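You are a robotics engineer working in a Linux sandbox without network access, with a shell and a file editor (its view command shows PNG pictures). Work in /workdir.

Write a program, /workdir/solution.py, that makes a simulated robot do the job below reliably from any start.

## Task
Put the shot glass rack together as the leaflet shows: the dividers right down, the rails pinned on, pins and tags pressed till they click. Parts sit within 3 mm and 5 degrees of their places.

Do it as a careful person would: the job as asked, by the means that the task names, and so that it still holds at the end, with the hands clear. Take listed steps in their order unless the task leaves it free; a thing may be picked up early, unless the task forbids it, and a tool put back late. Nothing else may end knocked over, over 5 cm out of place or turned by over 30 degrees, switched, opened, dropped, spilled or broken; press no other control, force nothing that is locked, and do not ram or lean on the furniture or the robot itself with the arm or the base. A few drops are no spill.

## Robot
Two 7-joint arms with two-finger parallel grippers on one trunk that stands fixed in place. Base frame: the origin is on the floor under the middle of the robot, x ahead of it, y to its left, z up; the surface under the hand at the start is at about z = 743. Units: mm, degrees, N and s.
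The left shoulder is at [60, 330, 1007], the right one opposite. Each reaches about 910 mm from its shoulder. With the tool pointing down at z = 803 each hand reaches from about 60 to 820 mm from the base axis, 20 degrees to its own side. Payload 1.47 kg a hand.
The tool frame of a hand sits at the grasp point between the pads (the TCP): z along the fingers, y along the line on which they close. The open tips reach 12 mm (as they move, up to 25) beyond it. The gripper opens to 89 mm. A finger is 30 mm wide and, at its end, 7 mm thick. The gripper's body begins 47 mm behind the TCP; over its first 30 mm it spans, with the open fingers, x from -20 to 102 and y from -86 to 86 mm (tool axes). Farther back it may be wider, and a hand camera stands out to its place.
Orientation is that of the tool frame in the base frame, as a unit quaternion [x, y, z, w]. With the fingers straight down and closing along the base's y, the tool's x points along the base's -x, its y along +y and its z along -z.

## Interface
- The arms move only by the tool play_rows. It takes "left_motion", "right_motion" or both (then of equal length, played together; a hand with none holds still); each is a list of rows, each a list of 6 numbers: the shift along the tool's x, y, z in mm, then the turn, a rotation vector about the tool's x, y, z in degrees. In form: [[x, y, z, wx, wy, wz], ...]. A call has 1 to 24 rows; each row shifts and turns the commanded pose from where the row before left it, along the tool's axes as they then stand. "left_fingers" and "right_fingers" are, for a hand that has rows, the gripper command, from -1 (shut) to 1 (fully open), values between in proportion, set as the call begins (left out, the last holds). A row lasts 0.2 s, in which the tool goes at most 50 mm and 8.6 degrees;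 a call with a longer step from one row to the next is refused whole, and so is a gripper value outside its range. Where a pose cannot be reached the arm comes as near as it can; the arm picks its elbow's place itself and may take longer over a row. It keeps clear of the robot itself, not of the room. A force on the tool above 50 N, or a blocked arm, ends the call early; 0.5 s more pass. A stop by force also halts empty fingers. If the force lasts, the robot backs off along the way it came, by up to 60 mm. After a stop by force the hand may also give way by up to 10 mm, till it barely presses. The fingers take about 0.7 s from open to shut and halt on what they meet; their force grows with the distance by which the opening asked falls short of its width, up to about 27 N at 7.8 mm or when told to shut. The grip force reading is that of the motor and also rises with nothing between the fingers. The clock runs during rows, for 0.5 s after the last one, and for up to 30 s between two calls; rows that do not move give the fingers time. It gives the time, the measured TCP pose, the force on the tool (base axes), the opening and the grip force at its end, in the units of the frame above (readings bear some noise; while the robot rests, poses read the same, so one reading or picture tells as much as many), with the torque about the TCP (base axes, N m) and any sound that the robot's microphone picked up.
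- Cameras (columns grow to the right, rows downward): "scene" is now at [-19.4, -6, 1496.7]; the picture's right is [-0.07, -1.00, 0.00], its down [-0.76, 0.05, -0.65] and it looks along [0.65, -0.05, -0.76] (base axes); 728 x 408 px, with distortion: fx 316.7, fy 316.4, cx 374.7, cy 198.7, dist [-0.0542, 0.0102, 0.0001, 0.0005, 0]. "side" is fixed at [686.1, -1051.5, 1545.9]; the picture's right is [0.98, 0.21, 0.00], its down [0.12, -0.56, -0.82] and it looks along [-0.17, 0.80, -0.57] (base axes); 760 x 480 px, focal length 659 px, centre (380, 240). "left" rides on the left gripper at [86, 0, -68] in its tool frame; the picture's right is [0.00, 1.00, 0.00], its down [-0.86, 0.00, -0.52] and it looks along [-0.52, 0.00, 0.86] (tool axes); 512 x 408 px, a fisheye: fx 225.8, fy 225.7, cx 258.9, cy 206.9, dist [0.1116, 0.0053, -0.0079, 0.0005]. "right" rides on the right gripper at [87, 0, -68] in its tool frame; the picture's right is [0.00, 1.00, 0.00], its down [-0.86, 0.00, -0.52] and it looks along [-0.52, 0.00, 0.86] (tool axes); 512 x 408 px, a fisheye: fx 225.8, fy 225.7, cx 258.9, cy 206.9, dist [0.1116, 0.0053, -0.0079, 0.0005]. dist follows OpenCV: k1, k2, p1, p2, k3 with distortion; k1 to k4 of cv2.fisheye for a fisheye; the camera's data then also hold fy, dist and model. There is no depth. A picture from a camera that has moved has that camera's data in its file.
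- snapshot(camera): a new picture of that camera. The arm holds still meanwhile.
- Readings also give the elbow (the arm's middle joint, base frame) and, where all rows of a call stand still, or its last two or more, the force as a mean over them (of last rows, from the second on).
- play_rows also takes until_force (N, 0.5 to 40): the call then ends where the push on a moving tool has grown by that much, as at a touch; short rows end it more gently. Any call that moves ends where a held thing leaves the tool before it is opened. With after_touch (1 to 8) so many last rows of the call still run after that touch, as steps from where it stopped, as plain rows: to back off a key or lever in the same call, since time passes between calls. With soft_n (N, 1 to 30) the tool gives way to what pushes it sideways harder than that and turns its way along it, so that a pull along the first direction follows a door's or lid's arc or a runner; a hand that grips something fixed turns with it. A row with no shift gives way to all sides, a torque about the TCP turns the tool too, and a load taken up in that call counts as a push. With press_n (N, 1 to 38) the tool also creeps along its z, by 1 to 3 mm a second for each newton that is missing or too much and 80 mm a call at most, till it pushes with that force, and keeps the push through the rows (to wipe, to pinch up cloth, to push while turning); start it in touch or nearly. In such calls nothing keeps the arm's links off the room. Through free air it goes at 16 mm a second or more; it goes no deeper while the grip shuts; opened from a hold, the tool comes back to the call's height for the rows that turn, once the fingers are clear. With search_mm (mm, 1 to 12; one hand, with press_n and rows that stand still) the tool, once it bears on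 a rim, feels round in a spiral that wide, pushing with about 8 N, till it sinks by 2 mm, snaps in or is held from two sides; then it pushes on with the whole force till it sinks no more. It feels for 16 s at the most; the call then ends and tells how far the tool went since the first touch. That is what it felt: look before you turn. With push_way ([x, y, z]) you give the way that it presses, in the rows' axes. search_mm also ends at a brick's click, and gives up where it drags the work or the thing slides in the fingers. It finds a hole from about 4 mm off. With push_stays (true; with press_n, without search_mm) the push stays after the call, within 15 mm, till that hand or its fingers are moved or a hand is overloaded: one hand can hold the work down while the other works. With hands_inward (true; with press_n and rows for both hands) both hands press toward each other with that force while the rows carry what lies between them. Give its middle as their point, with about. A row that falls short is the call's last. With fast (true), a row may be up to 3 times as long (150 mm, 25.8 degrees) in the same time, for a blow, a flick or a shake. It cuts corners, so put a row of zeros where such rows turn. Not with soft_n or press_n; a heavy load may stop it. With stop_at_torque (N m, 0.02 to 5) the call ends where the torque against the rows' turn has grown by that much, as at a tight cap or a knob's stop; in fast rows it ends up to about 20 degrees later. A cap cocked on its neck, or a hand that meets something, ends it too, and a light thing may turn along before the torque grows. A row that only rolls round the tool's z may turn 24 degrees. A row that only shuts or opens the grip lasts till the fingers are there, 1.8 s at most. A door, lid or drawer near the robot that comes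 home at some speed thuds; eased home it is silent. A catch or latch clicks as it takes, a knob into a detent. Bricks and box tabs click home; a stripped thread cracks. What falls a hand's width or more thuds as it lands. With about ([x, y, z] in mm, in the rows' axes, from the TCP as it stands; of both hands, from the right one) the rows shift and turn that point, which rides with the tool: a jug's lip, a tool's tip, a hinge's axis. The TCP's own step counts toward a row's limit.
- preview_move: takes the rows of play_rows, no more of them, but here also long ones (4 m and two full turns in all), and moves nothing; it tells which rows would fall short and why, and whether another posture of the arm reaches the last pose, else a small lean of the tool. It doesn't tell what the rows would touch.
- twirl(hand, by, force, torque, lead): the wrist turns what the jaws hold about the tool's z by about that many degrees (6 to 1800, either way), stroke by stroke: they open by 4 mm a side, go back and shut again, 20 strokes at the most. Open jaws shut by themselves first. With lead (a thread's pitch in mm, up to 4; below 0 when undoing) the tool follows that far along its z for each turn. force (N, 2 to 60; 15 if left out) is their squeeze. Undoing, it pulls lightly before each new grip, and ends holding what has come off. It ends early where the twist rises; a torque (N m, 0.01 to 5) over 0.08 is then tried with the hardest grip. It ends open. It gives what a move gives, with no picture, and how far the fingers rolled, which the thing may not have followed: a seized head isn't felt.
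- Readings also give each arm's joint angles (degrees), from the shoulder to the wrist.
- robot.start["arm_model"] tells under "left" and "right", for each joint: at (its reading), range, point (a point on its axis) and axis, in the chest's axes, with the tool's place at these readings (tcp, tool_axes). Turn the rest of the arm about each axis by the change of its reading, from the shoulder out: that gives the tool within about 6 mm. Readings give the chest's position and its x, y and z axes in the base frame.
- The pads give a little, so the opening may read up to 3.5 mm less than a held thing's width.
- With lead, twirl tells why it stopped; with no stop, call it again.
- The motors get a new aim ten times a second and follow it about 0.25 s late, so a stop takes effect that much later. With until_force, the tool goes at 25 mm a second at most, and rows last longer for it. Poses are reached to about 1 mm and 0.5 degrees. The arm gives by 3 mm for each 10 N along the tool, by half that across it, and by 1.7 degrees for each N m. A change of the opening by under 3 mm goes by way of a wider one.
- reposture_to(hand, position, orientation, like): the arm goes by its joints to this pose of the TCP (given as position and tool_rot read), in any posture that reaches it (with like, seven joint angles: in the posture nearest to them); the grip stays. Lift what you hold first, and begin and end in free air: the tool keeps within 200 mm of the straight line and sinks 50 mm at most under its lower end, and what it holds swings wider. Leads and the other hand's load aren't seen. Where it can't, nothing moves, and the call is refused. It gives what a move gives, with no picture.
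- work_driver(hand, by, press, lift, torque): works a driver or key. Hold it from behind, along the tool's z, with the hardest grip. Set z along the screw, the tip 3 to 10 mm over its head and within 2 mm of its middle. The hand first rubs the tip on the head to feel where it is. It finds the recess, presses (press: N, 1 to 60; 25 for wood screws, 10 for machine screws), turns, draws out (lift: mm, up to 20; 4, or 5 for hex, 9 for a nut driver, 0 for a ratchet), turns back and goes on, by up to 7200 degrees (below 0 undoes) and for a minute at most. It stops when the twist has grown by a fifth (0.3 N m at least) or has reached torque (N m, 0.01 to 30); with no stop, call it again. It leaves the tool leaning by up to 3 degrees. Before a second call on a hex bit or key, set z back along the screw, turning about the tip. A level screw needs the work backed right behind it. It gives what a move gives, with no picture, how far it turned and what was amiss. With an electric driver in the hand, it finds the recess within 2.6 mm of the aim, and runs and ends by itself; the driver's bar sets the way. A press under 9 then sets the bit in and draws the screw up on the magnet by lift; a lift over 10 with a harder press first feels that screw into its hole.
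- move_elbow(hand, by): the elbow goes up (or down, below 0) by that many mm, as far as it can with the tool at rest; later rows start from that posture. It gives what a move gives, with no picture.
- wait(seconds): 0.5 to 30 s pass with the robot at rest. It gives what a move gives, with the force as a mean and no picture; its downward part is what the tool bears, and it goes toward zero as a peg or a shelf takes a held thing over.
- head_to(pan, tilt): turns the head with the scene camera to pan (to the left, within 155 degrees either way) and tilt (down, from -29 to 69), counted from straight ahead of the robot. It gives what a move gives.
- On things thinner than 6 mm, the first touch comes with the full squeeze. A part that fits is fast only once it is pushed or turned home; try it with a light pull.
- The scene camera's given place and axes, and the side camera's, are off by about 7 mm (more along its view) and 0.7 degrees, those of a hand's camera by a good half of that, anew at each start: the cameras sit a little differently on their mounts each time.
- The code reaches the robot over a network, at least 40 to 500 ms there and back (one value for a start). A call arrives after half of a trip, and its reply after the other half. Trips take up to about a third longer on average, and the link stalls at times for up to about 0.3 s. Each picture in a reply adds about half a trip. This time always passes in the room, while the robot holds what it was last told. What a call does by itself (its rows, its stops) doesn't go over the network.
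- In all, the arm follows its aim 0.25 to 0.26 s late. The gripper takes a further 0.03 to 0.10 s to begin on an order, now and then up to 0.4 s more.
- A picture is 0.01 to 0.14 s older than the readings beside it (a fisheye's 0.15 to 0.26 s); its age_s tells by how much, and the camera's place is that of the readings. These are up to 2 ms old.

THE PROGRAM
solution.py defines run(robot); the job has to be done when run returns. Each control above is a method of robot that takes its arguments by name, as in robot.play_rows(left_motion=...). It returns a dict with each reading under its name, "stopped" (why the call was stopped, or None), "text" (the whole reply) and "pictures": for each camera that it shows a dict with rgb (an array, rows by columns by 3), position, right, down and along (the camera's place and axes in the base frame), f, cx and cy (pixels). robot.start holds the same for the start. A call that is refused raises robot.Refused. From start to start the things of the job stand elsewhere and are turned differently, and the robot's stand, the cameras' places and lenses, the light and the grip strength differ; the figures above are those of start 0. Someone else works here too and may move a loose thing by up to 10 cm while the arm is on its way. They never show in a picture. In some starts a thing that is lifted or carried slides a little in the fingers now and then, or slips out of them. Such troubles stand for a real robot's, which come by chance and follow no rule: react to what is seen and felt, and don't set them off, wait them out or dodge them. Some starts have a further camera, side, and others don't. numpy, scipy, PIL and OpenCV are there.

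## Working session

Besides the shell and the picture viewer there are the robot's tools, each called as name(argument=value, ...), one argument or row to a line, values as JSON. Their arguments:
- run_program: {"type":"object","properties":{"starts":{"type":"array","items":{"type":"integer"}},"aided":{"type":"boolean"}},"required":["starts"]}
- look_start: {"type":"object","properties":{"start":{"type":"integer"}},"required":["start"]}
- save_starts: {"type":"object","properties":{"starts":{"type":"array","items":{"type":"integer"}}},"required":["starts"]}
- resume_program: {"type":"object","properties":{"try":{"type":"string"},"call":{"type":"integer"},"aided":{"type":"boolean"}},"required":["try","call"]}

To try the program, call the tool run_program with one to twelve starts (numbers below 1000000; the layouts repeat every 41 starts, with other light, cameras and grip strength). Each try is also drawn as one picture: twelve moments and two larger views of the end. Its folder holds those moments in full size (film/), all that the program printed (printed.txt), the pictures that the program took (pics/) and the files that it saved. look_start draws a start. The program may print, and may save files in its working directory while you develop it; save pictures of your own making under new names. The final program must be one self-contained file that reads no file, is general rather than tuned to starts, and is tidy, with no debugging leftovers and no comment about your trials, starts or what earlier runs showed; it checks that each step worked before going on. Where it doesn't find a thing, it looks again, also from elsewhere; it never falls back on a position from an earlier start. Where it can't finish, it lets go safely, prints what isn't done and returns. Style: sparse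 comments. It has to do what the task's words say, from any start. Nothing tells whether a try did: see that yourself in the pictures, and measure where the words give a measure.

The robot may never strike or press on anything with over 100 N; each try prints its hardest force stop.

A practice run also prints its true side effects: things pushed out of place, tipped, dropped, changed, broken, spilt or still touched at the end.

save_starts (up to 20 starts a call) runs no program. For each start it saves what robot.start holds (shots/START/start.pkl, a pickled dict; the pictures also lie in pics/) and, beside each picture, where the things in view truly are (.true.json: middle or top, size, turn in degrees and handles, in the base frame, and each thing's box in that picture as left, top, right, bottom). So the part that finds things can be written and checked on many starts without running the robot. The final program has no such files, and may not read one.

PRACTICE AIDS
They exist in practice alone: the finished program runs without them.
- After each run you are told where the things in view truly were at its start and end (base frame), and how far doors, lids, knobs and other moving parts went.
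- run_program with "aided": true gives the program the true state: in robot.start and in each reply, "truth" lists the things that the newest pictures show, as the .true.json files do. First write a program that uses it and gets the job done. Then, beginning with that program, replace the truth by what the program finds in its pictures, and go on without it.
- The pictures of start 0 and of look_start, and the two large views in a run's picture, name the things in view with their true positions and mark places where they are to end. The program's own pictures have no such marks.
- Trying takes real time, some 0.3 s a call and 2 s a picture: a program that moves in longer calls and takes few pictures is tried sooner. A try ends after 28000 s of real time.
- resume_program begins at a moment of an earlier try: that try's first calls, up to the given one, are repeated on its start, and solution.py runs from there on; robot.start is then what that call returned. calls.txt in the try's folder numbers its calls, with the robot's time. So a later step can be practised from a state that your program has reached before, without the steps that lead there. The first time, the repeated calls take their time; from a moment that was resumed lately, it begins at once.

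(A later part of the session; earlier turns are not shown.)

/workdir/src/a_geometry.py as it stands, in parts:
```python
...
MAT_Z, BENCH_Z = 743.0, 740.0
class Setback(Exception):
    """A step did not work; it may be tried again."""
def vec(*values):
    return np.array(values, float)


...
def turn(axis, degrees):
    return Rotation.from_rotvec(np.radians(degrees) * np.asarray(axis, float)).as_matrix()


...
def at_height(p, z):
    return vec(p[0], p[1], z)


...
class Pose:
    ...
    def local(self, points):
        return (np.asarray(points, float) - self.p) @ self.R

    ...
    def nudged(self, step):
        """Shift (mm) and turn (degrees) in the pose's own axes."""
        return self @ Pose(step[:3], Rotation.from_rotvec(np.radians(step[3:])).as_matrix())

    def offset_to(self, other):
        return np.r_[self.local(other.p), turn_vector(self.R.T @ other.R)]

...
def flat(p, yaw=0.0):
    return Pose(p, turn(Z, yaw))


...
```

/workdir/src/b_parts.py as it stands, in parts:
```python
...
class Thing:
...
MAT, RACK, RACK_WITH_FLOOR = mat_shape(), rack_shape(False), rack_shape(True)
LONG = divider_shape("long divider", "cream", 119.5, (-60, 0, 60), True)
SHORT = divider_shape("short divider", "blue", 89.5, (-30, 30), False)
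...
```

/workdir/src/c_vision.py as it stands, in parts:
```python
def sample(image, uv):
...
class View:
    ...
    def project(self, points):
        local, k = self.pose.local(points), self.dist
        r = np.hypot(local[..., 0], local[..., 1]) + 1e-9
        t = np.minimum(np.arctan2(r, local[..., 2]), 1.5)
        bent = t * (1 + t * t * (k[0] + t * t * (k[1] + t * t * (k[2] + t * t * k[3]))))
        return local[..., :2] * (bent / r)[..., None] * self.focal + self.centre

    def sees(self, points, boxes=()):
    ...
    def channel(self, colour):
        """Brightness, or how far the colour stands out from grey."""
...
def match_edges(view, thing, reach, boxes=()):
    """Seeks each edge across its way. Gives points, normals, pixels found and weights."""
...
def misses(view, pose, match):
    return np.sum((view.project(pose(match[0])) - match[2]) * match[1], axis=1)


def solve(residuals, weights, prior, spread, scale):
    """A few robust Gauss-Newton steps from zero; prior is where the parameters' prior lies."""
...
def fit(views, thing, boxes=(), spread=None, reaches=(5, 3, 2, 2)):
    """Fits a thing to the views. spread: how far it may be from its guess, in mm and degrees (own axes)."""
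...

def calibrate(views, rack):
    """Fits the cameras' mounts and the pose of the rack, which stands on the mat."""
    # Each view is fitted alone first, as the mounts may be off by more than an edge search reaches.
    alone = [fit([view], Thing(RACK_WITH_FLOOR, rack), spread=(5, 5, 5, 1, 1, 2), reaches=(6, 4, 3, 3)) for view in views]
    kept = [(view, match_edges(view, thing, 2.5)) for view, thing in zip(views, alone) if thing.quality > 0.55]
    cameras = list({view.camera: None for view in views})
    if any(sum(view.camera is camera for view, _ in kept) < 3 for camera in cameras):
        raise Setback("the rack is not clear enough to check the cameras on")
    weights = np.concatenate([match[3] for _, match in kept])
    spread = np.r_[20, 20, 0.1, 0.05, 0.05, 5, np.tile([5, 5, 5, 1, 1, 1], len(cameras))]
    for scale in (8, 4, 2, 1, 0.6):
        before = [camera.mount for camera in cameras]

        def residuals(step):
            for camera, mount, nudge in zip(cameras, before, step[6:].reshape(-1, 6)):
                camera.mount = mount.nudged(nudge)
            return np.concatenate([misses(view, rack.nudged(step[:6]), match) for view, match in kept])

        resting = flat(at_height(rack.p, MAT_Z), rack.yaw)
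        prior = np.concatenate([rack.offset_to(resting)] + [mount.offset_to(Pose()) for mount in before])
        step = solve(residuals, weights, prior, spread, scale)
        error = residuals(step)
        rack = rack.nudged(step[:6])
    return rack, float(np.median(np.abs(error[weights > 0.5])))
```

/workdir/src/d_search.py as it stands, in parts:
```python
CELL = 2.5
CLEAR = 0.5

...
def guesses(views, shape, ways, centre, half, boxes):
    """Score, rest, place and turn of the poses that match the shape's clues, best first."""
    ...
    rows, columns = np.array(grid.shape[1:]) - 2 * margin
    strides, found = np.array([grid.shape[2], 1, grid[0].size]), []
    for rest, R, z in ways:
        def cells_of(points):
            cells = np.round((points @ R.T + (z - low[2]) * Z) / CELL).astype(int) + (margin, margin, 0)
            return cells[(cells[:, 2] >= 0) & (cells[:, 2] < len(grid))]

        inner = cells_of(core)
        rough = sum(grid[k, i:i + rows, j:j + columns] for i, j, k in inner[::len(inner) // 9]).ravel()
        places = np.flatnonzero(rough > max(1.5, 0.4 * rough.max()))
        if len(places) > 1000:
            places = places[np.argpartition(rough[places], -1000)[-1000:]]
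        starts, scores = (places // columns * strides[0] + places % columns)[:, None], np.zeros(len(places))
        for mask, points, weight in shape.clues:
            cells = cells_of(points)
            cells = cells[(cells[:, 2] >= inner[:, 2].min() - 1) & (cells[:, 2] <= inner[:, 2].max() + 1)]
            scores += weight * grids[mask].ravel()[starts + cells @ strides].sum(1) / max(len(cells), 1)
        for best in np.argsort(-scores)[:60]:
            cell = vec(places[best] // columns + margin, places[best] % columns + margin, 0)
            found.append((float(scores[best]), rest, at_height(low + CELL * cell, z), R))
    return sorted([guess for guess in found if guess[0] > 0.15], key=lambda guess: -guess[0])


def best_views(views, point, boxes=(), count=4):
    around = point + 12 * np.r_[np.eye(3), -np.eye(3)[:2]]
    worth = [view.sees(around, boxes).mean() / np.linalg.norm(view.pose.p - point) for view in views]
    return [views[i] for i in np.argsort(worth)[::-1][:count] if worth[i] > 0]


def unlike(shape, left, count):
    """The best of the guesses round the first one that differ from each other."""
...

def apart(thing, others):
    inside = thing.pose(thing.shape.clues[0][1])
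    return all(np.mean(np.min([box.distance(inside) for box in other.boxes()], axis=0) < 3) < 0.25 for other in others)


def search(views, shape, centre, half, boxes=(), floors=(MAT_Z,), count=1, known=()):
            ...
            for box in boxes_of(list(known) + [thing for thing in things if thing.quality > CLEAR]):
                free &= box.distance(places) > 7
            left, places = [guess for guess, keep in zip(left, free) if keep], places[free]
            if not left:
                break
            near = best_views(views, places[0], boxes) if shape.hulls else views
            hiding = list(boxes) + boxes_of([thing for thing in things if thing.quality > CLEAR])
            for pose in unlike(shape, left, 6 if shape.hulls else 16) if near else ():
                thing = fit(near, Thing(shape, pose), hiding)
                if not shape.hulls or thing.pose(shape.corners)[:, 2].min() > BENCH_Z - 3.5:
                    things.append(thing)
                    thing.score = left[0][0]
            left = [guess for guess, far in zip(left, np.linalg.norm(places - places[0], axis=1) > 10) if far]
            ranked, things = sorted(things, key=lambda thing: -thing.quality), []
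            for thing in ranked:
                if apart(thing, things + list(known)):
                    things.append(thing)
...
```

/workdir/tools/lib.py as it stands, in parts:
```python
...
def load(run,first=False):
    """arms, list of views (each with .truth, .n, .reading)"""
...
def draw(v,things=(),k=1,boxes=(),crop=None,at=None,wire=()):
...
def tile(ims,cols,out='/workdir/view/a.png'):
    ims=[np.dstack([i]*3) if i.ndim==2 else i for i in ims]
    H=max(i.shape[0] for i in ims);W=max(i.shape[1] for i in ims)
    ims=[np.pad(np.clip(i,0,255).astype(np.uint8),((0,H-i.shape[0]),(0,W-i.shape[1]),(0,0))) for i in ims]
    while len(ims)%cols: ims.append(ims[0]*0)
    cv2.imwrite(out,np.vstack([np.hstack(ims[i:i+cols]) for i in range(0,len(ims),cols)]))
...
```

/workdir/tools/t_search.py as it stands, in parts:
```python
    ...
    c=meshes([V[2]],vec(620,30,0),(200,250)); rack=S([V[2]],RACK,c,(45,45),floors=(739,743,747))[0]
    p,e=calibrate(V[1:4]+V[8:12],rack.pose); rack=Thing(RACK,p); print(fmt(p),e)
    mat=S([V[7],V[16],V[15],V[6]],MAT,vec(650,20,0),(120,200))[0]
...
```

```bash
cd /workdir && python3 - <<'E'
s=open('/workdir/src/c_vision.py').read()
a=s.index('def calibrate(')
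s=s[:a].rstrip()+'\n'
open('/workdir/src/c_vision.py','w').write(s)
s=open('/workdir/src/d_search.py').read()
a=s.index('        rough = sum('); b=s.index('    return sorted([guess')
s=s[:a]+'''        rough = sum(grid[k, i:i + rows, j:j + columns] for i, j, k in inner[::len(inner) // 9]).ravel()
        places = np.flatnonzero(rough > 2.0)
        starts, scores = (places // columns * strides[0] + places % columns)[:, None], np.zeros(rows * columns, np.float32)
        for mask, points, weight in shape.clues:
            cells = cells_of(points)
            cells = cells[(cells[:, 2] >= inner[:, 2].min() - 1) & (cells[:, 2] <= inner[:, 2].max() + 1)]
            cells = cells[::1 + len(cells) // 60]
            scores[places] += weight * grids[mask].ravel()[starts + cells @ strides].sum(1) / max(len(cells), 1)
        scores = scores.reshape(rows, columns)
        peaks = np.argwhere((scores > 0.15) & (scores == cv2.dilate(scores, np.ones((7, 7)))))
        for i, j in sorted(peaks, key=lambda peak: -scores[tuple(peak)])[:12]:
            found.append((float(scores[i, j]), rest, at_height(low + CELL * vec(i + margin, j + margin, 0), z), R))
    return sorted(found, key=lambda guess: -guess[0])
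'''+s[s.index('\n\ndef best_views('):]
s=s.replace('''def apart(''','''def judged(views, thing, boxes):
    """Lowers a fit's quality where some view does not show the thing's colour all over it."""
    if not thing.shape.hulls:
        return thing
    points, shares = thing.pose(thing.shape.clues[0][1]), []
    for view in views:
        seen = view.sees(points, boxes)
        if seen.mean() > 0.25:
            mask = view.mask(thing.shape.colour)
            if thing.shape in (LONG, SHORT):
                mask = np.maximum(view.mask("cream"), view.mask("blue"))
            shares.append(sample(cv2.dilate(mask, np.ones((3, 3))), view.project(points[seen])).mean())
    fill = np.mean(np.square(shares)) if shares else 0.0
    return Thing(thing.shape, thing.pose, float(np.sqrt(thing.quality) * fill))


def apart(''')
s=s.replace("thing = fit(near, Thing(shape, pose), hiding)","thing = judged(near, fit(near, Thing(shape, pose), hiding), hiding)")
s=s.replace("CLEAR = 0.5","CLEAR = 0.6")
s+='''

def rack_in(view, rough):
    """The rack as one view shows it, while that camera's mount is still uncertain."""
    ways = [(0, turn(Z, rough.yaw + by), MAT_Z + lift) for by in (-1.5, 0, 1.5) for lift in (-4, 0, 4)]
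    left = guesses([view], RACK, ways, rough.p, (16, 16), ())
    tries = [fit([view], Thing(RACK_WITH_FLOOR, pose), spread=(5, 5, 5, 1, 1, 2), reaches=(5, 4, 3, 3))
             for pose in [rough] + (unlike(RACK, left, 3) if left else [])]
    return max(tries, key=lambda thing: thing.quality)


def calibrate(views, rack):
    """Fits the cameras' mounts and the pose of the rack, which stands on the mat."""
    views = [view for view in views if view.sees(rack(RACK_WITH_FLOOR.marks[:, 0])).mean() > 0.6]
    kept = [(view, match_edges(view, thing, 2.5)) for view in views for thing in [rack_in(view, rack)] if thing.quality > 0.55]
    cameras = list({view.camera: None for view in views})
    if len(cameras) < 2 or any(sum(view.camera is camera for view, _ in kept) < 3 for camera in cameras):
        raise Setback("the rack is not clear enough to check the cameras on")
    weights = np.concatenate([match[3] for _, match in kept])
    spread = np.r_[20, 20, 0.1, 0.05, 0.05, 5, np.tile([5, 5, 5, 1, 1, 1], 2)]
    for scale in (8, 4, 2, 1, 0.6):
        before = [camera.mount for camera in cameras]

        def residuals(step):
            for camera, mount, nudge in zip(cameras, before, step[6:].reshape(-1, 6)):
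                camera.mount = mount.nudged(nudge)
            return np.concatenate([misses(view, rack.nudged(step[:6]), match) for view, match in kept])

        resting = flat(at_height(rack.p, MAT_Z), rack.yaw)
        prior = np.concatenate([rack.offset_to(resting)] + [mount.offset_to(Pose()) for mount in before])
        step = solve(residuals, weights, prior, spread, scale)
        error = residuals(step)
        rack = rack.nudged(step[:6])
    print([round(float(np.median(np.abs(misses(view, rack, match)))),2) for view, match in kept])
    return rack, float(np.median(np.abs(error[weights > 0.5])))
'''
open('/workdir/src/d_search.py','w').write(s)
s=open('/workdir/tools/t_search.py').read()
s=s.replace("calibrate(V[1:4]+V[8:12],rack.pose)","calibrate(V[1:],rack.pose)")
open('/workdir/tools/t_search.py','w').write(s)
E
python3 tools/t_search.py 3,11,7 d 2>&1 | cut -c1-120 > /tmp/a & python3 tools/t_search.py 12,22,37 d 2>&1 | cut -c1-120 >/tmp/b; wait; cat /tmp/a /tmp/b | grep -v "^  time [0-3]\."
```

```text
== 3
  rack          q0.82 s0.45 [582.9  -0.9 742.7] yaw 165.3 tilt 0.3 err [ -0.   2. -30.] true y165 t0
[0.23, 0.36, 0.29, 0.32, 0.22, 0.22, 0.2, 0.22, 0.19, 0.29, 0.26, 0.33, 0.24]
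[582.5  -3.  743. ] yaw 165.3 tilt 0.0 0.23949149305091189
  mat           q0.73 s0.59 [617.5  19.8 743. ] yaw -0.1 tilt 0.0 
  long divider  q0.76 s0.86 [610.9 141.2 745.1] yaw 170.8 tilt 91.4 err [-0.  0.  1.] true y-9 t90
  long divider  q0.46 s0.34 [610.9 143.4 755.4] yaw -8.8 tilt 65.5 err [-0.  2. 11.] true y-9 t90
  long divider  q0.41 s0.58 [618.9 231.  770.9] yaw -0.0 tilt 0.2 err [-0.  0.  1.] true y0 t0
  time 38.6
  short divider q0.88 s0.95 [618.8 303.1 771. ] yaw -0.1 tilt 0.2 err [-0.  0.  1.] true y0 t0
  short divider q0.85 s0.72 [618.6 338.8 771.2] yaw -0.1 tilt 0.3 err [-0. -0.  1.] true y0 t0
  short divider q0.84 s0.89 [618.6 266.9 770.9] yaw -0.0 tilt 0.2 err [-0. -0.  1.] true y0 t0
  short divider q0.26 s0.24 [618.6 322.3 770.6] yaw 166.5 tilt 0.3 err [ -0. -17.   1.] true y0 t0
  time 8.8
== 11
  rack          q0.77 s0.35 [600.8 -66.4 741.8] yaw 5.7 tilt 0.2 err [ -0.  -3. -31.] true y6 t0
[0.28, 0.26, 0.42, 0.4, 0.37, 0.25, 0.21, 0.22, 0.21, 0.26, 0.3, 0.25]
[600.9 -62.2 743. ] yaw 5.4 tilt 0.0 0.2569475339296484
  mat           q0.79 s0.77 [617.5 -79.2 743. ] yaw -0.1 tilt 0.0 
  long divider  q0.72 s0.49 [607.2  62.3 768.1] yaw -2.8 tilt 28.9 err [-1.  0.  1.] true y-3 t29
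  long divider  q0.60 s0.49 [609.9  45.3 764.7] yaw 177.5 tilt 11.0 err [  2. -17.  -2.] true y-3 t29
  long divider  q0.55 s0.67 [611.5  49.8 744.6] yaw 177.6 tilt 88.2 err [  4. -12. -22.] true y-3 t29
  time 36.7
  short divider q0.88 s0.95 [618.3 167.4 770.2] yaw 0.1 tilt 0.9 err [-1.  0.  0.] true y0 t0
  short divider q0.86 s0.85 [629.2 239.9 770.3] yaw -0.3 tilt 0.0 err [-1.  1.  0.] true y0 t0
  short divider q0.85 s1.00 [618.4 203.8 770.5] yaw -180.0 tilt 0.1 err [-1.  1.  0.] true y0 t0
  short divider q0.19 s0.23 [631.  221.2 770.3] yaw 12.9 tilt 0.3 err [  1. -18.   0.] true y0 t0
  time 8.6
== 7
  rack          q0.80 s0.43 [621.8 119.  738.7] yaw 107.2 tilt 0.6 err [  3.   2. -34.] true y-73 t0
[0.33, 0.36, 0.37, 0.39, 0.35, 0.52, 0.59, 0.33, 0.25, 0.41, 0.47, 0.37]
[619.  117.2 743. ] yaw 107.3 tilt 0.0 0.36763562628360436
  mat           q0.73 s0.54 [617.9 119.4 743. ] yaw -0.0 tilt 0.0 
  long divider  q0.73 s0.84 [619.  295.1 769.7] yaw -0.2 tilt 0.2 err [-0.  0. -0.] true y0 t0
  long divider  q0.63 s0.66 [621.3 326.8 770.2] yaw 179.9 tilt 9.7 err [ 2. -4.  0.] true y0 t0
  long divider  q0.29 s0.41 [621.3 313.  770.8] yaw 10.5 tilt 0.7 err [ 2. 18.  1.] true y0 t0
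  time 26.8
  short divider q0.84 s0.71 [664.3 402.7 770.4] yaw 7.5 tilt 0.4 err [ 2.  1. -1.] true y8 t0
  short divider q0.76 s0.39 [620.2 439.3 769.6] yaw -0.2 tilt 0.2 err [ 1.  0. -0.] true y0 t0
  short divider q0.71 s0.75 [619.5 367.7 769.9] yaw 180.0 tilt 0.3 err [ 0.  1. -0.] true y0 t0
  short divider q0.16 s0.29 [610.6 385.2 769.7] yaw 166.5 tilt 0.4 err [-8. 18. -0.] true y0 t0
  time 9.4
== 12
  rack          q0.79 s0.47 [600.4 153.3 742.6] yaw 176.5 tilt 0.1 err [  1.  -2. -30.] true y177 t0
[0.35, 0.46, 0.48, 0.43, 0.31, 0.38, 0.4, 0.32, 0.22, 0.2, 0.28, 0.41, 2.47]
[598.7 153.8 742.9] yaw 176.6 tilt 0.0 0.329179835885377
  mat           q0.79 s0.59 [617.4 117.9 743. ] yaw -0.1 tilt 0.0 
  long divider  q0.80 s0.96 [618.9 294.3 770.2] yaw 179.9 tilt 0.1 err [-0. -1.  0.] true y0 t0
  long divider  q0.64 s0.67 [619.  330.1 770.2] yaw -0.2 tilt 0.6 err [-0. -1.  0.] true y0 t0
  long divider  q0.29 s0.32 [620.6 311.5 771.1] yaw 9.7 tilt 0.4 err [ 2. 16.  1.] true y0 t0
  time 9.7
  short divider q0.79 s0.38 [619.3 439.  769.5] yaw -0.1 tilt 0.5 err [ 0. -0. -1.] true y0 t0
  short divider q0.78 s0.82 [603.5 403.3 770.2] yaw -0.3 tilt 0.3 err [0. 0. 0.] true y0 t0
  short divider q0.75 s0.76 [618.7 366.9 770.2] yaw 179.9 tilt 0.3 err [-0. -0.  0.] true y0 t0
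  short divider q0.31 s0.27 [619.2 419.4 769.6] yaw 17.5 tilt 1.0 err [  0. -20.  -0.] true y0 t0
  time 10.1
== 22
  rack          q0.78 s0.38 [616.7  59.6 738.6] yaw 173.4 tilt 0.2 err [ -0.  -5. -34.] true y-7 t0
[0.44, 0.27, 0.36, 0.38, 0.36, 0.33, 0.34, 0.21, 0.2, 0.3, 0.33, 0.28]
[617.8  65.5 743. ] yaw 173.0 tilt 0.0 0.2971200299895788
  mat           q0.80 s0.67 [618.7  20.3 743. ] yaw 0.1 tilt 0.0 
  long divider  q0.77 s1.03 [617.7 195.4 770.5] yaw 0.1 tilt 0.2 err [-1.  0.  0.] true y0 t0
  long divider  q0.47 s0.47 [642.8 231.3 770.4] yaw 0.1 tilt 0.1 err [24.  0.  0.] true y0 t0
  long divider  q0.20 s0.33 [615.1 219.4 748.5] yaw -179.9 tilt 87.6 err [ -4. -12. -22.] true y0 t0
  time 25.2
  short divider q0.86 s0.65 [619.4 339.5 770.1] yaw 0.0 tilt 0.1 err [0. 1. 0.] true y0 t0
  short divider q0.84 s0.89 [619.8 303.6 770.4] yaw 0.0 tilt 0.1 err [1. 1. 0.] true y0 t0
  short divider q0.82 s0.88 [620.  267.4 770.5] yaw 0.1 tilt 0.1 err [1. 0. 1.] true y0 t0
  short divider q0.27 s0.27 [620.7 286.7 769.7] yaw 14.6 tilt 0.8 err [  2. -16.  -0.] true y0 t0
  time 9.4
== 37
  rack          q0.85 s0.42 [626.9  34.6 747.8] yaw 170.0 tilt 0.4 err [  2.   1. -25.] true y-10 t0
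[0.23, 0.2, 0.34, 0.28, 0.23, 0.23, 0.48, 0.23, 0.18, 0.23, 0.31, 0.33]
[625.8  34.1 742.9] yaw 169.7 tilt 0.1 0.24500966268310026
  mat           q0.72 s0.66 [618.3  70.  743. ] yaw 0.0 tilt 0.0 
  long divider  q0.81 s0.93 [635.5 220.5 770.8] yaw 0.4 tilt 0.1 err [0. 1. 1.] true y0 t0
  long divider  q0.54 s0.67 [618.3 280.9 771. ] yaw -0.0 tilt 0.8 err [-1. -0.  1.] true y0 t0
  long divider  q0.37 s0.40 [623.7 290.3 772.5] yaw 0.1 tilt 19.7 err [5. 9. 2.] true y0 t0
  time 30.0
  short divider q0.87 s0.99 [618.8 353.  771.8] yaw 0.0 tilt 0.3 err [-0.  0.  2.] true y0 t0
  short divider q0.82 s0.66 [618.6 389.1 771.4] yaw -0.1 tilt 0.5 err [-0.  0.  1.] true y0 t0
  short divider q0.74 s0.85 [619.1 317.2 771.2] yaw -0.0 tilt 0.0 err [0. 0. 1.] true y0 t0
  short divider q0.30 s0.27 [617.9 371.4 770.2] yaw 166.9 tilt 0.9 err [ -1. -18.   0.] true y0 t0
  time 8.4
```

```bash
cd /workdir && python3 -c "
exec(open('tools/lib.py').read())
ims=[]
for s in (3,22):
    A,V=load('008_start%d'%s,True)
    for i in (4,5,7):
        v=V[i]; c=dict(at=(619,231,770),crop=130)
        ims.append(draw(v,**c)); rgb=v.rgb
        v.channel('cream'); m=v.mask('cream'); ch=v.channel('cream')
        v.rgb=np.dstack([m*255]*3).astype(np.uint8); ims.append(draw(v,**c))
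        v.rgb=np.dstack([(ch+15)*3.9]*3).astype(np.uint8); ims.append(draw(v,**c))
    for v in V[:9]:
        h='left' if v.camera is A.cameras['left'] else 'right'; A.reading=v.reading
        print(np.round(A.pose(h).local(v.given.p),1),end=' ')
    print()
tile(ims,6)
"
```

```text
[ 87.1   0.2 -68.5] [ 86.4   0.5 -69. ] [ 86.5  -0.  -68.1] [ 86.2   0.  -68.5] [ 86.1   0.3 -68.6] [ 86.7   0.1 -68.1] [ 86.9  -0.1 -68.7] [ 86.9   0.1 -68.6] [ 87.4  -0.1 -67.3] 
[ 86.4   0.1 -68.7] [ 86.4   0.1 -68.6] [ 86.8  -0.  -68.3] [ 86.5   0.4 -68.5] [ 87.    0.  -68.7] [ 86.4  -0.4 -68.6] [ 85.9   0.1 -69. ] [ 86.3   0.6 -68.7] [ 85.8   0.2 -67.2] 
```

View /workdir/view/a.png

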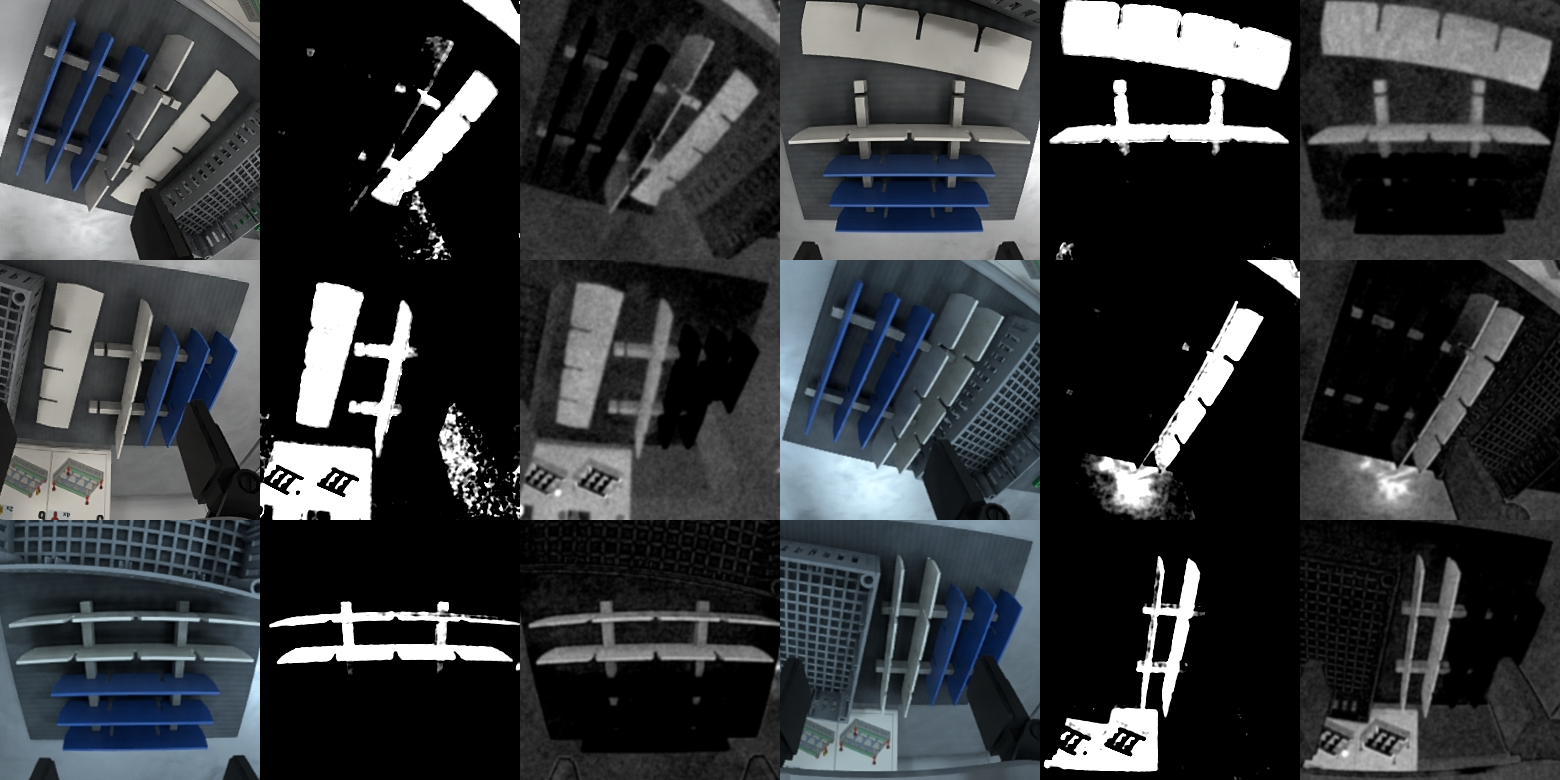

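```bash
cd /workdir && wc -l src/*.py tools/*.py && cat src/a_geometry.py src/b_parts.py
```

```text
  168 src/a_geometry.py
  154 src/b_parts.py
  202 src/c_vision.py
  189 src/d_search.py
  186 src/e_arms.py
   45 tools/base.py
   22 tools/cam0.py
   47 tools/debug.py
   20 tools/exp_survey.py
   61 tools/lib.py
   16 tools/mosaic.py
   25 tools/t_search.py
   15 tools/tile.py
    8 tools/truth.py
 1158 total
"""Puts the shot glass rack together.

The rack is stood on the bench in front of the mat, where both arms reach it. Parts are found by
fitting their outlines to the hand cameras' pictures; parts that lie flat go from hand to hand so
that each is put in from straight above.
"""
import itertools

import cv2
import numpy as np
from scipy.spatial.transform import Rotation

X, Y, Z = np.eye(3)
HANDS = ("left", "right")
OTHER = {"left": "right", "right": "left"}
SIDE = {"left": 1.0, "right": -1.0}
MAT_Z, BENCH_Z = 743.0, 740.0


class Setback(Exception):
    """A step did not work; it may be tried again."""


def vec(*values):
    return np.array(values, float)


def unit(v):
    return v / (np.linalg.norm(v, axis=-1, keepdims=True) + 1e-12)


def turn(axis, degrees):
    return Rotation.from_rotvec(np.radians(degrees) * np.asarray(axis, float)).as_matrix()


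def turn_vector(R):
    return np.degrees(Rotation.from_matrix(R).as_rotvec())


def turn_between(a, b):
    axis = np.cross(a, b)
    if np.linalg.norm(axis) < 1e-9:
        axis = np.cross(a, X if abs(a[0]) < 0.9 else Y)
    return turn(unit(axis), angle(a, b))


def angle(a, b):
    return np.degrees(np.arccos(np.clip(unit(a) @ unit(b), -1, 1)))


def heading(v):
    return np.degrees(np.arctan2(v[1], v[0]))


def wrap(degrees):
    return (degrees + 180) % 360 - 180


def level(degrees):
    return vec(np.cos(np.radians(degrees)), np.sin(np.radians(degrees)), 0)


def at_height(p, z):
    return vec(p[0], p[1], z)


def down(yaw=0.0, pitch=0.0, roll=0.0):
    """Tool axes. At yaw 0 the camera is on the robot's side; pitch swings the fingers away from it."""
    return turn(Z, yaw) @ turn(Y, -pitch) @ turn(X, roll) @ np.diag([-1.0, 1.0, -1.0])


class Pose:
    def __init__(self, p=(0, 0, 0), R=np.eye(3)):
        self.p, self.R = np.array(p, float), np.array(R, float)

    def __call__(self, points):
        return np.asarray(points, float) @ self.R.T + self.p

    def __matmul__(self, other):
        return Pose(self(other.p), self.R @ other.R)

    def local(self, points):
        return (np.asarray(points, float) - self.p) @ self.R

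    def inverse(self):
        return Pose(-self.p @ self.R, self.R.T)

    def shifted(self, by):
        return Pose(self.p + by, self.R)

    def nudged(self, step):
        """Shift (mm) and turn (degrees) in the pose's own axes."""
        return self @ Pose(step[:3], Rotation.from_rotvec(np.radians(step[3:])).as_matrix())

    def offset_to(self, other):
        return np.r_[self.local(other.p), turn_vector(self.R.T @ other.R)]

    @property
    def yaw(self):
        return heading(self.R[:, 0])


def flat(p, yaw=0.0):
    return Pose(p, turn(Z, yaw))


class Box:
    def __init__(self, pose, half):
        self.pose, self.half = pose, np.array(half, float)

    @staticmethod
    def span(x, y, z):
        limits = np.sort(np.array([x, y, z], float))
        return Box(Pose(limits.mean(1)), (limits[:, 1] - limits[:, 0]) / 2)

    def moved(self, pose):
        return Box(pose @ self.pose, self.half)

    def corners(self):
        return self.pose(np.array(list(itertools.product((-1, 1), repeat=3))) * self.half)

    def skin(self, spacing):
        axes = [np.linspace(-h, h, int(np.ceil(2 * h / spacing)) + 1) for h in self.half]
        points = np.stack(np.meshgrid(*axes), -1).reshape(-1, 3)
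        return self.pose(points[(np.abs(points) > self.half - 1e-6).any(1)])

    def distance(self, points):
        d = np.abs(self.pose.local(points)) - self.half
        return np.linalg.norm(np.maximum(d, 0), axis=-1) + np.minimum(d.max(-1), 0)

    def hides(self, eye, points, margin=0.0):
        start, rays = self.pose.local(eye), (points - eye) @ self.pose.R
        rays = np.where(np.abs(rays) < 1e-9, 1e-9, rays)
        a, b = (-self.half - margin - start) / rays, (self.half + margin - start) / rays
        enter, leave = np.minimum(a, b).max(-1), np.maximum(a, b).min(-1)
        short = 1 - (2.0 + 2 * margin) / np.linalg.norm(rays, axis=-1)
        return (enter < leave) & (leave > 0) & (enter < short)


def tip_reach(gap):
    """How far the finger tips stand out beyond the TCP at this opening."""
    return float(np.interp(gap, [0, 9, 18, 31, 44, 67, 89], [24.6, 25.1, 25.1, 24.8, 23.8, 19.6, 12.2]))


def finger_boxes(gap):
    g, tip = gap / 2, tip_reach(gap)
    boxes = []
    for s in (-1, 1):
        boxes += [Box.span((-15, 15), (s * g, s * (g + 7.2)), (tip - 16, tip)),
                  Box.span((-15, 15), (s * g, s * (g + 11)), (tip - 40, tip - 16)),
                  Box.span((-17, 17), (s * g, s * (g + 22)), (tip - 62, tip - 40)),
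                  Box.span((-17, 17), (s * g, s * max(g + 42, 62)), (-75, tip - 56))]
    return boxes


HAND_BODY = [Box.span((-24, 45), (-58, 58), (-150, -47)), Box.span((45, 112), (-24, 24), (-110, -47)),
             Box.span((-48, 48), (-48, 48), (-300, -110))]
CAMERA_AT, CAMERA_WAY = vec(86, 0, -68), unit(vec(-0.52, 0, 0.86))


def skin_of(boxes, spacing):
    return np.concatenate([box.skin(spacing) for box in boxes])


def clearance(points, boxes):
    low, high = points.reshape(-1, 3).min(0), points.reshape(-1, 3).max(0)
    near = [box for box in boxes if box.distance((low + high) / 2) < np.linalg.norm(high - low) / 2 + 60]
    return min([60.0] + [float(box.distance(points).min()) for box in near])


def line_marks(a, b, outward, spacing, face=Z):
    """Points along an edge of a bright face: place, way along, way off the face, and the face's normal."""
    a, b = np.array(a, float), np.array(b, float)
    n = max(1, int(round(np.linalg.norm(b - a) / spacing)))
    return np.array([[a + (b - a) * (i + 0.5) / n, unit(b - a), outward, face] for i in range(n)], float)


def strip_marks(a, b, width, spacing):
    a, b = np.array(a, float), np.array(b, float)
    across = np.cross(unit(b - a), Z)
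    return np.concatenate([line_marks(a + s * across * width / 2, b + s * across * width / 2, s * across, spacing)
                           for s in (-1, 1)])


def hole_marks(centre, radius, face=Z, count=14):
    return np.array([[centre + radius * level(a), level(a + 90), -level(a), face]
                     for a in np.arange(count) * 360 / count], float)


def rings(*profile, step=15):
    return np.array([r * level(a) + z * Z for r, z in profile for a in range(0, 360, step)])


def slab(corners, thickness):
    return np.array([(x, s * thickness / 2, z) for x, z in corners for s in (-1, 1)], float)


class Shape:
    """A kind of thing, z up as it is to end.

    boxes serve for clearance and hiding, hulls (convex pieces) for its outline, marks for its other edges.
    clues are (mask, points, weight) for the search; rests are the turns it may lie in, the usual ones first.
    """

    def __init__(self, name, colour, boxes, clues, rests, yaws, spread, hulls=(), marks=(), spacing=6.0):
        self.name, self.colour, self.boxes, self.clues = name, colour, boxes, clues
        self.rests, self.yaws, self.spread, self.hulls, self.spacing = rests, yaws, spread, hulls, spacing
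        self.marks = np.concatenate(marks) if len(marks) else np.zeros((0, 4, 3))
        self.corners = np.concatenate(hulls or [box.corners() for box in boxes])


def filled(colour, boxes, spacing, core=None):
    """Clues that a thing is of this colour and that the air round it is not."""
    if core is None:
        core = skin_of([Box(box.pose, np.maximum(box.half - 1.5, 0)) for box in boxes], spacing)
    around = skin_of([Box(box.pose, box.half + 5) for box in boxes], spacing)
    return [(colour, core, 1.0), (colour, around[np.min([box.distance(around) for box in boxes], axis=0) > 4.5], -0.8)]


class Thing:
    def __init__(self, shape, pose, quality=1.0):
        self.shape, self.pose, self.quality = shape, pose, quality

    def moved(self, pose):
        return Thing(self.shape, pose @ self.pose, self.quality)

    def boxes(self):
        return [box.moved(self.pose) for box in self.shape.boxes]


def boxes_of(things):
    return [box for thing in things for box in thing.boxes()]


RACK_L, RACK_W, RACK_H, WALL, FLOOR, GRID = 124.0, 94.0, 60.0, 4.0, 5.0, 15.0
POST_X, POST_Y = 115.0, 85.0
MAT_X, MAT_Y = 154.0, 344.5
PLATE_H, RAIL_H, PIN_H, TAG_H = 27.0, 6.0, 18.5, 12.5


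def border(x, y, z, spacing):
    ends = [(-x, -y, z), (x, -y, z), (x, y, z), (-x, y, z)]
    return np.concatenate([line_marks(a, b, np.cross(Z, unit(np.subtract(b, a))), spacing)
                           for a, b in zip(ends, ends[1:] + ends[:1])])


def mat_shape():
    """The mat with the fittings that stand on it and the leaflet behind it."""
    leaflet = Box(Pose((268, 0, 128), turn(Y, 36)), (4, 212, 166))
    boxes = [Box.span((-128, 58), (-299.5, -269.5), (0, 26)), leaflet, Box.span((205, 360), (-150, 150), (-3, 45)),
             Box.span((-MAT_X, MAT_X), (-MAT_Y, MAT_Y), (-3, 0))]
    boxes += [Box.span((85, 125), (y - 2, y + 2), (0, 18)) for y in (-274.5, -316.5)]
    boxes += [Box.span((x - 5, x + 5), (161, 334), (0, 17)) for x in (-50, 50)]
    clues = [("dark", border(MAT_X - 5 * s, MAT_Y - 5 * s, 0, 15)[:, 0], s) for s in (1, -1)]
    return Shape("mat", "grey", boxes, clues, [[np.eye(3)]], np.arange(-6, 6.1, 0.5), (5, 5, 0.1, 0.02, 0.02, 1),
                 marks=[border(MAT_X, MAT_Y, 0, 12)])


def rack_shape(with_floor):
    marks, boxes = [], []
    for s in (-1, 1):
        x, y = s * (RACK_L - WALL / 2), s * (RACK_W - WALL / 2)
        marks += [strip_marks((-104, y, RACK_H), (104, y, RACK_H), WALL, 6),
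                  strip_marks((x, -74, RACK_H), (x, 74, RACK_H), WALL, 5)]
        marks += [hole_marks(vec(s * POST_X, t * POST_Y, RACK_H), 4.5) for t in (-1, 1)]
        boxes += [Box.span((-RACK_L, RACK_L), (y - 2, y + 2), (0, RACK_H)),
                  Box.span((x - 2, x + 2), (-RACK_W, RACK_W), (0, RACK_H))]
        boxes += [Box(Pose((s * POST_X, t * POST_Y, RACK_H / 2)), (7, 7, RACK_H / 2)) for t in (-1, 1)]
    boxes.append(Box.span((-RACK_L, RACK_L), (-RACK_W, RACK_W), (0, FLOOR)))
    if with_floor:
        marks += [strip_marks((i * GRID, -5 * GRID, FLOOR), (i * GRID, 5 * GRID, FLOOR), 3.6, GRID) for i in range(-6, 7)]
        marks += [strip_marks((-7 * GRID, i * GRID, FLOOR), (7 * GRID, i * GRID, FLOOR), 3.6, GRID) for i in range(-4, 5)]
    clues = [("rim", border(RACK_L - inset, RACK_W - inset, RACK_H, 9)[:, 0], weight) for inset, weight in ((2, 1), (7, -0.8))]
    return Shape("rack", "grey", boxes, clues, [[np.eye(3)]], np.arange(0, 180, 1.5), (5, 5, 1.5, 0.5, 0.5, 3), marks=marks)


def divider_shape(name, colour, half, slots, slots_up):
    h, s = PLATE_H, 1 if slots_up else -1

    def piece(left, right, z):
        low, high = sorted((0, z))
        corners = [(left, low), (left, high), (right, low), (right, high)]
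        return slab([(x - 4 * np.sign(x) * (abs(x) == half and level_z == -h), level_z) for x, level_z in corners], 3)

    cuts = [-half] + [x + side for x in slots for side in (-2, 2)] + [half]
    teeth = list(zip(cuts[::2], cuts[1::2]))
    hulls = [piece(-half, half, -s * h)] + [piece(a, b, s * h) for a, b in teeth]
    marks = [strip_marks((a + 4, 0, h), (b - 4, 0, h), 3, 6) for a, b in (teeth if slots_up else [(-half, half)])]
    boxes = [Box(Pose(), (half, 1.5, h))]
    clues = filled(colour, boxes, 14) + [("ridge", line_marks((-half, 0, h), (half, 0, h), Y, 6)[:, 0], 0.5)]
    rests = [[np.eye(3)], [turn(X, 90)], [turn(X, tilt) for tilt in (15, 30, 45, 60)]]
    return Shape(name, colour, boxes, clues, rests, np.arange(0, 360, 1.5), (5, 4, 3, 4, 2, 2), hulls, marks)


def rail_shape():
    body = Box(Pose(), (RACK_L, 9.5, RAIL_H))
    marks = [hole_marks(vec(s * POST_X, 0, t * RAIL_H), 4.5, t * Z) for s in (-1, 1) for t in (-1, 1)]
    return Shape("rail", "green", [body], filled("green", [body], 12), [[np.eye(3)], [turn(X, 90)]],
                 np.arange(0, 180, 1.5), (5, 4, 3, 0.7, 2, 2), [body.corners()], marks, 5)


def pin_shape():
    boxes = [Box.span((-8, 8), (-8, 8), (6.5, PIN_H)), Box.span((-3.6, 3.6), (-3.6, 3.6), (-PIN_H, 6.5))]
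    hulls = [rings((9, 6.5), (9, PIN_H - 2), (7, PIN_H)), rings((4, 6.5), (4, 5 - PIN_H), (1.5, -PIN_H))]
    core = np.concatenate([rings((7, 8), (7, 16), step=45), rings(*[(2, z) for z in range(-16, 6, 4)], step=90)])
    return Shape("pin", "red", boxes, filled("red", boxes, 5, core), [[turn(X, tilt) for tilt in (0, 30, 60, 77, 90, 180)]],
                 np.arange(0, 360, 12), (4, 4, 4, 12, 12, 0.1), hulls, spacing=2)


def tag_shape():
    cap = Box.span((-15, 15), (-5, 5), (2.5, TAG_H))
    legs = [Box.span((-15, 15), (2.2 * s, 5 * s), (-TAG_H, 2.5)) for s in (-1, 1)]
    boxes = [Box(Pose(), (15, 5, TAG_H))]
    return Shape("tag", "yellow", boxes, filled("yellow", boxes, 5), [[np.eye(3), turn(X, 90), turn(Y, 90)]],
                 np.arange(0, 180, 9), (4, 4, 4, 8, 8, 8), [box.corners() for box in [cap] + legs], spacing=2)


MAT, RACK, RACK_WITH_FLOOR = mat_shape(), rack_shape(False), rack_shape(True)
LONG = divider_shape("long divider", "cream", 119.5, (-60, 0, 60), True)
SHORT = divider_shape("short divider", "blue", 89.5, (-30, 30), False)
RAIL, PIN, TAG = rail_shape(), pin_shape(), tag_shape()
BENCH = Box.span((150, 1200), (-1200, 1200), (600, BENCH_Z))
```

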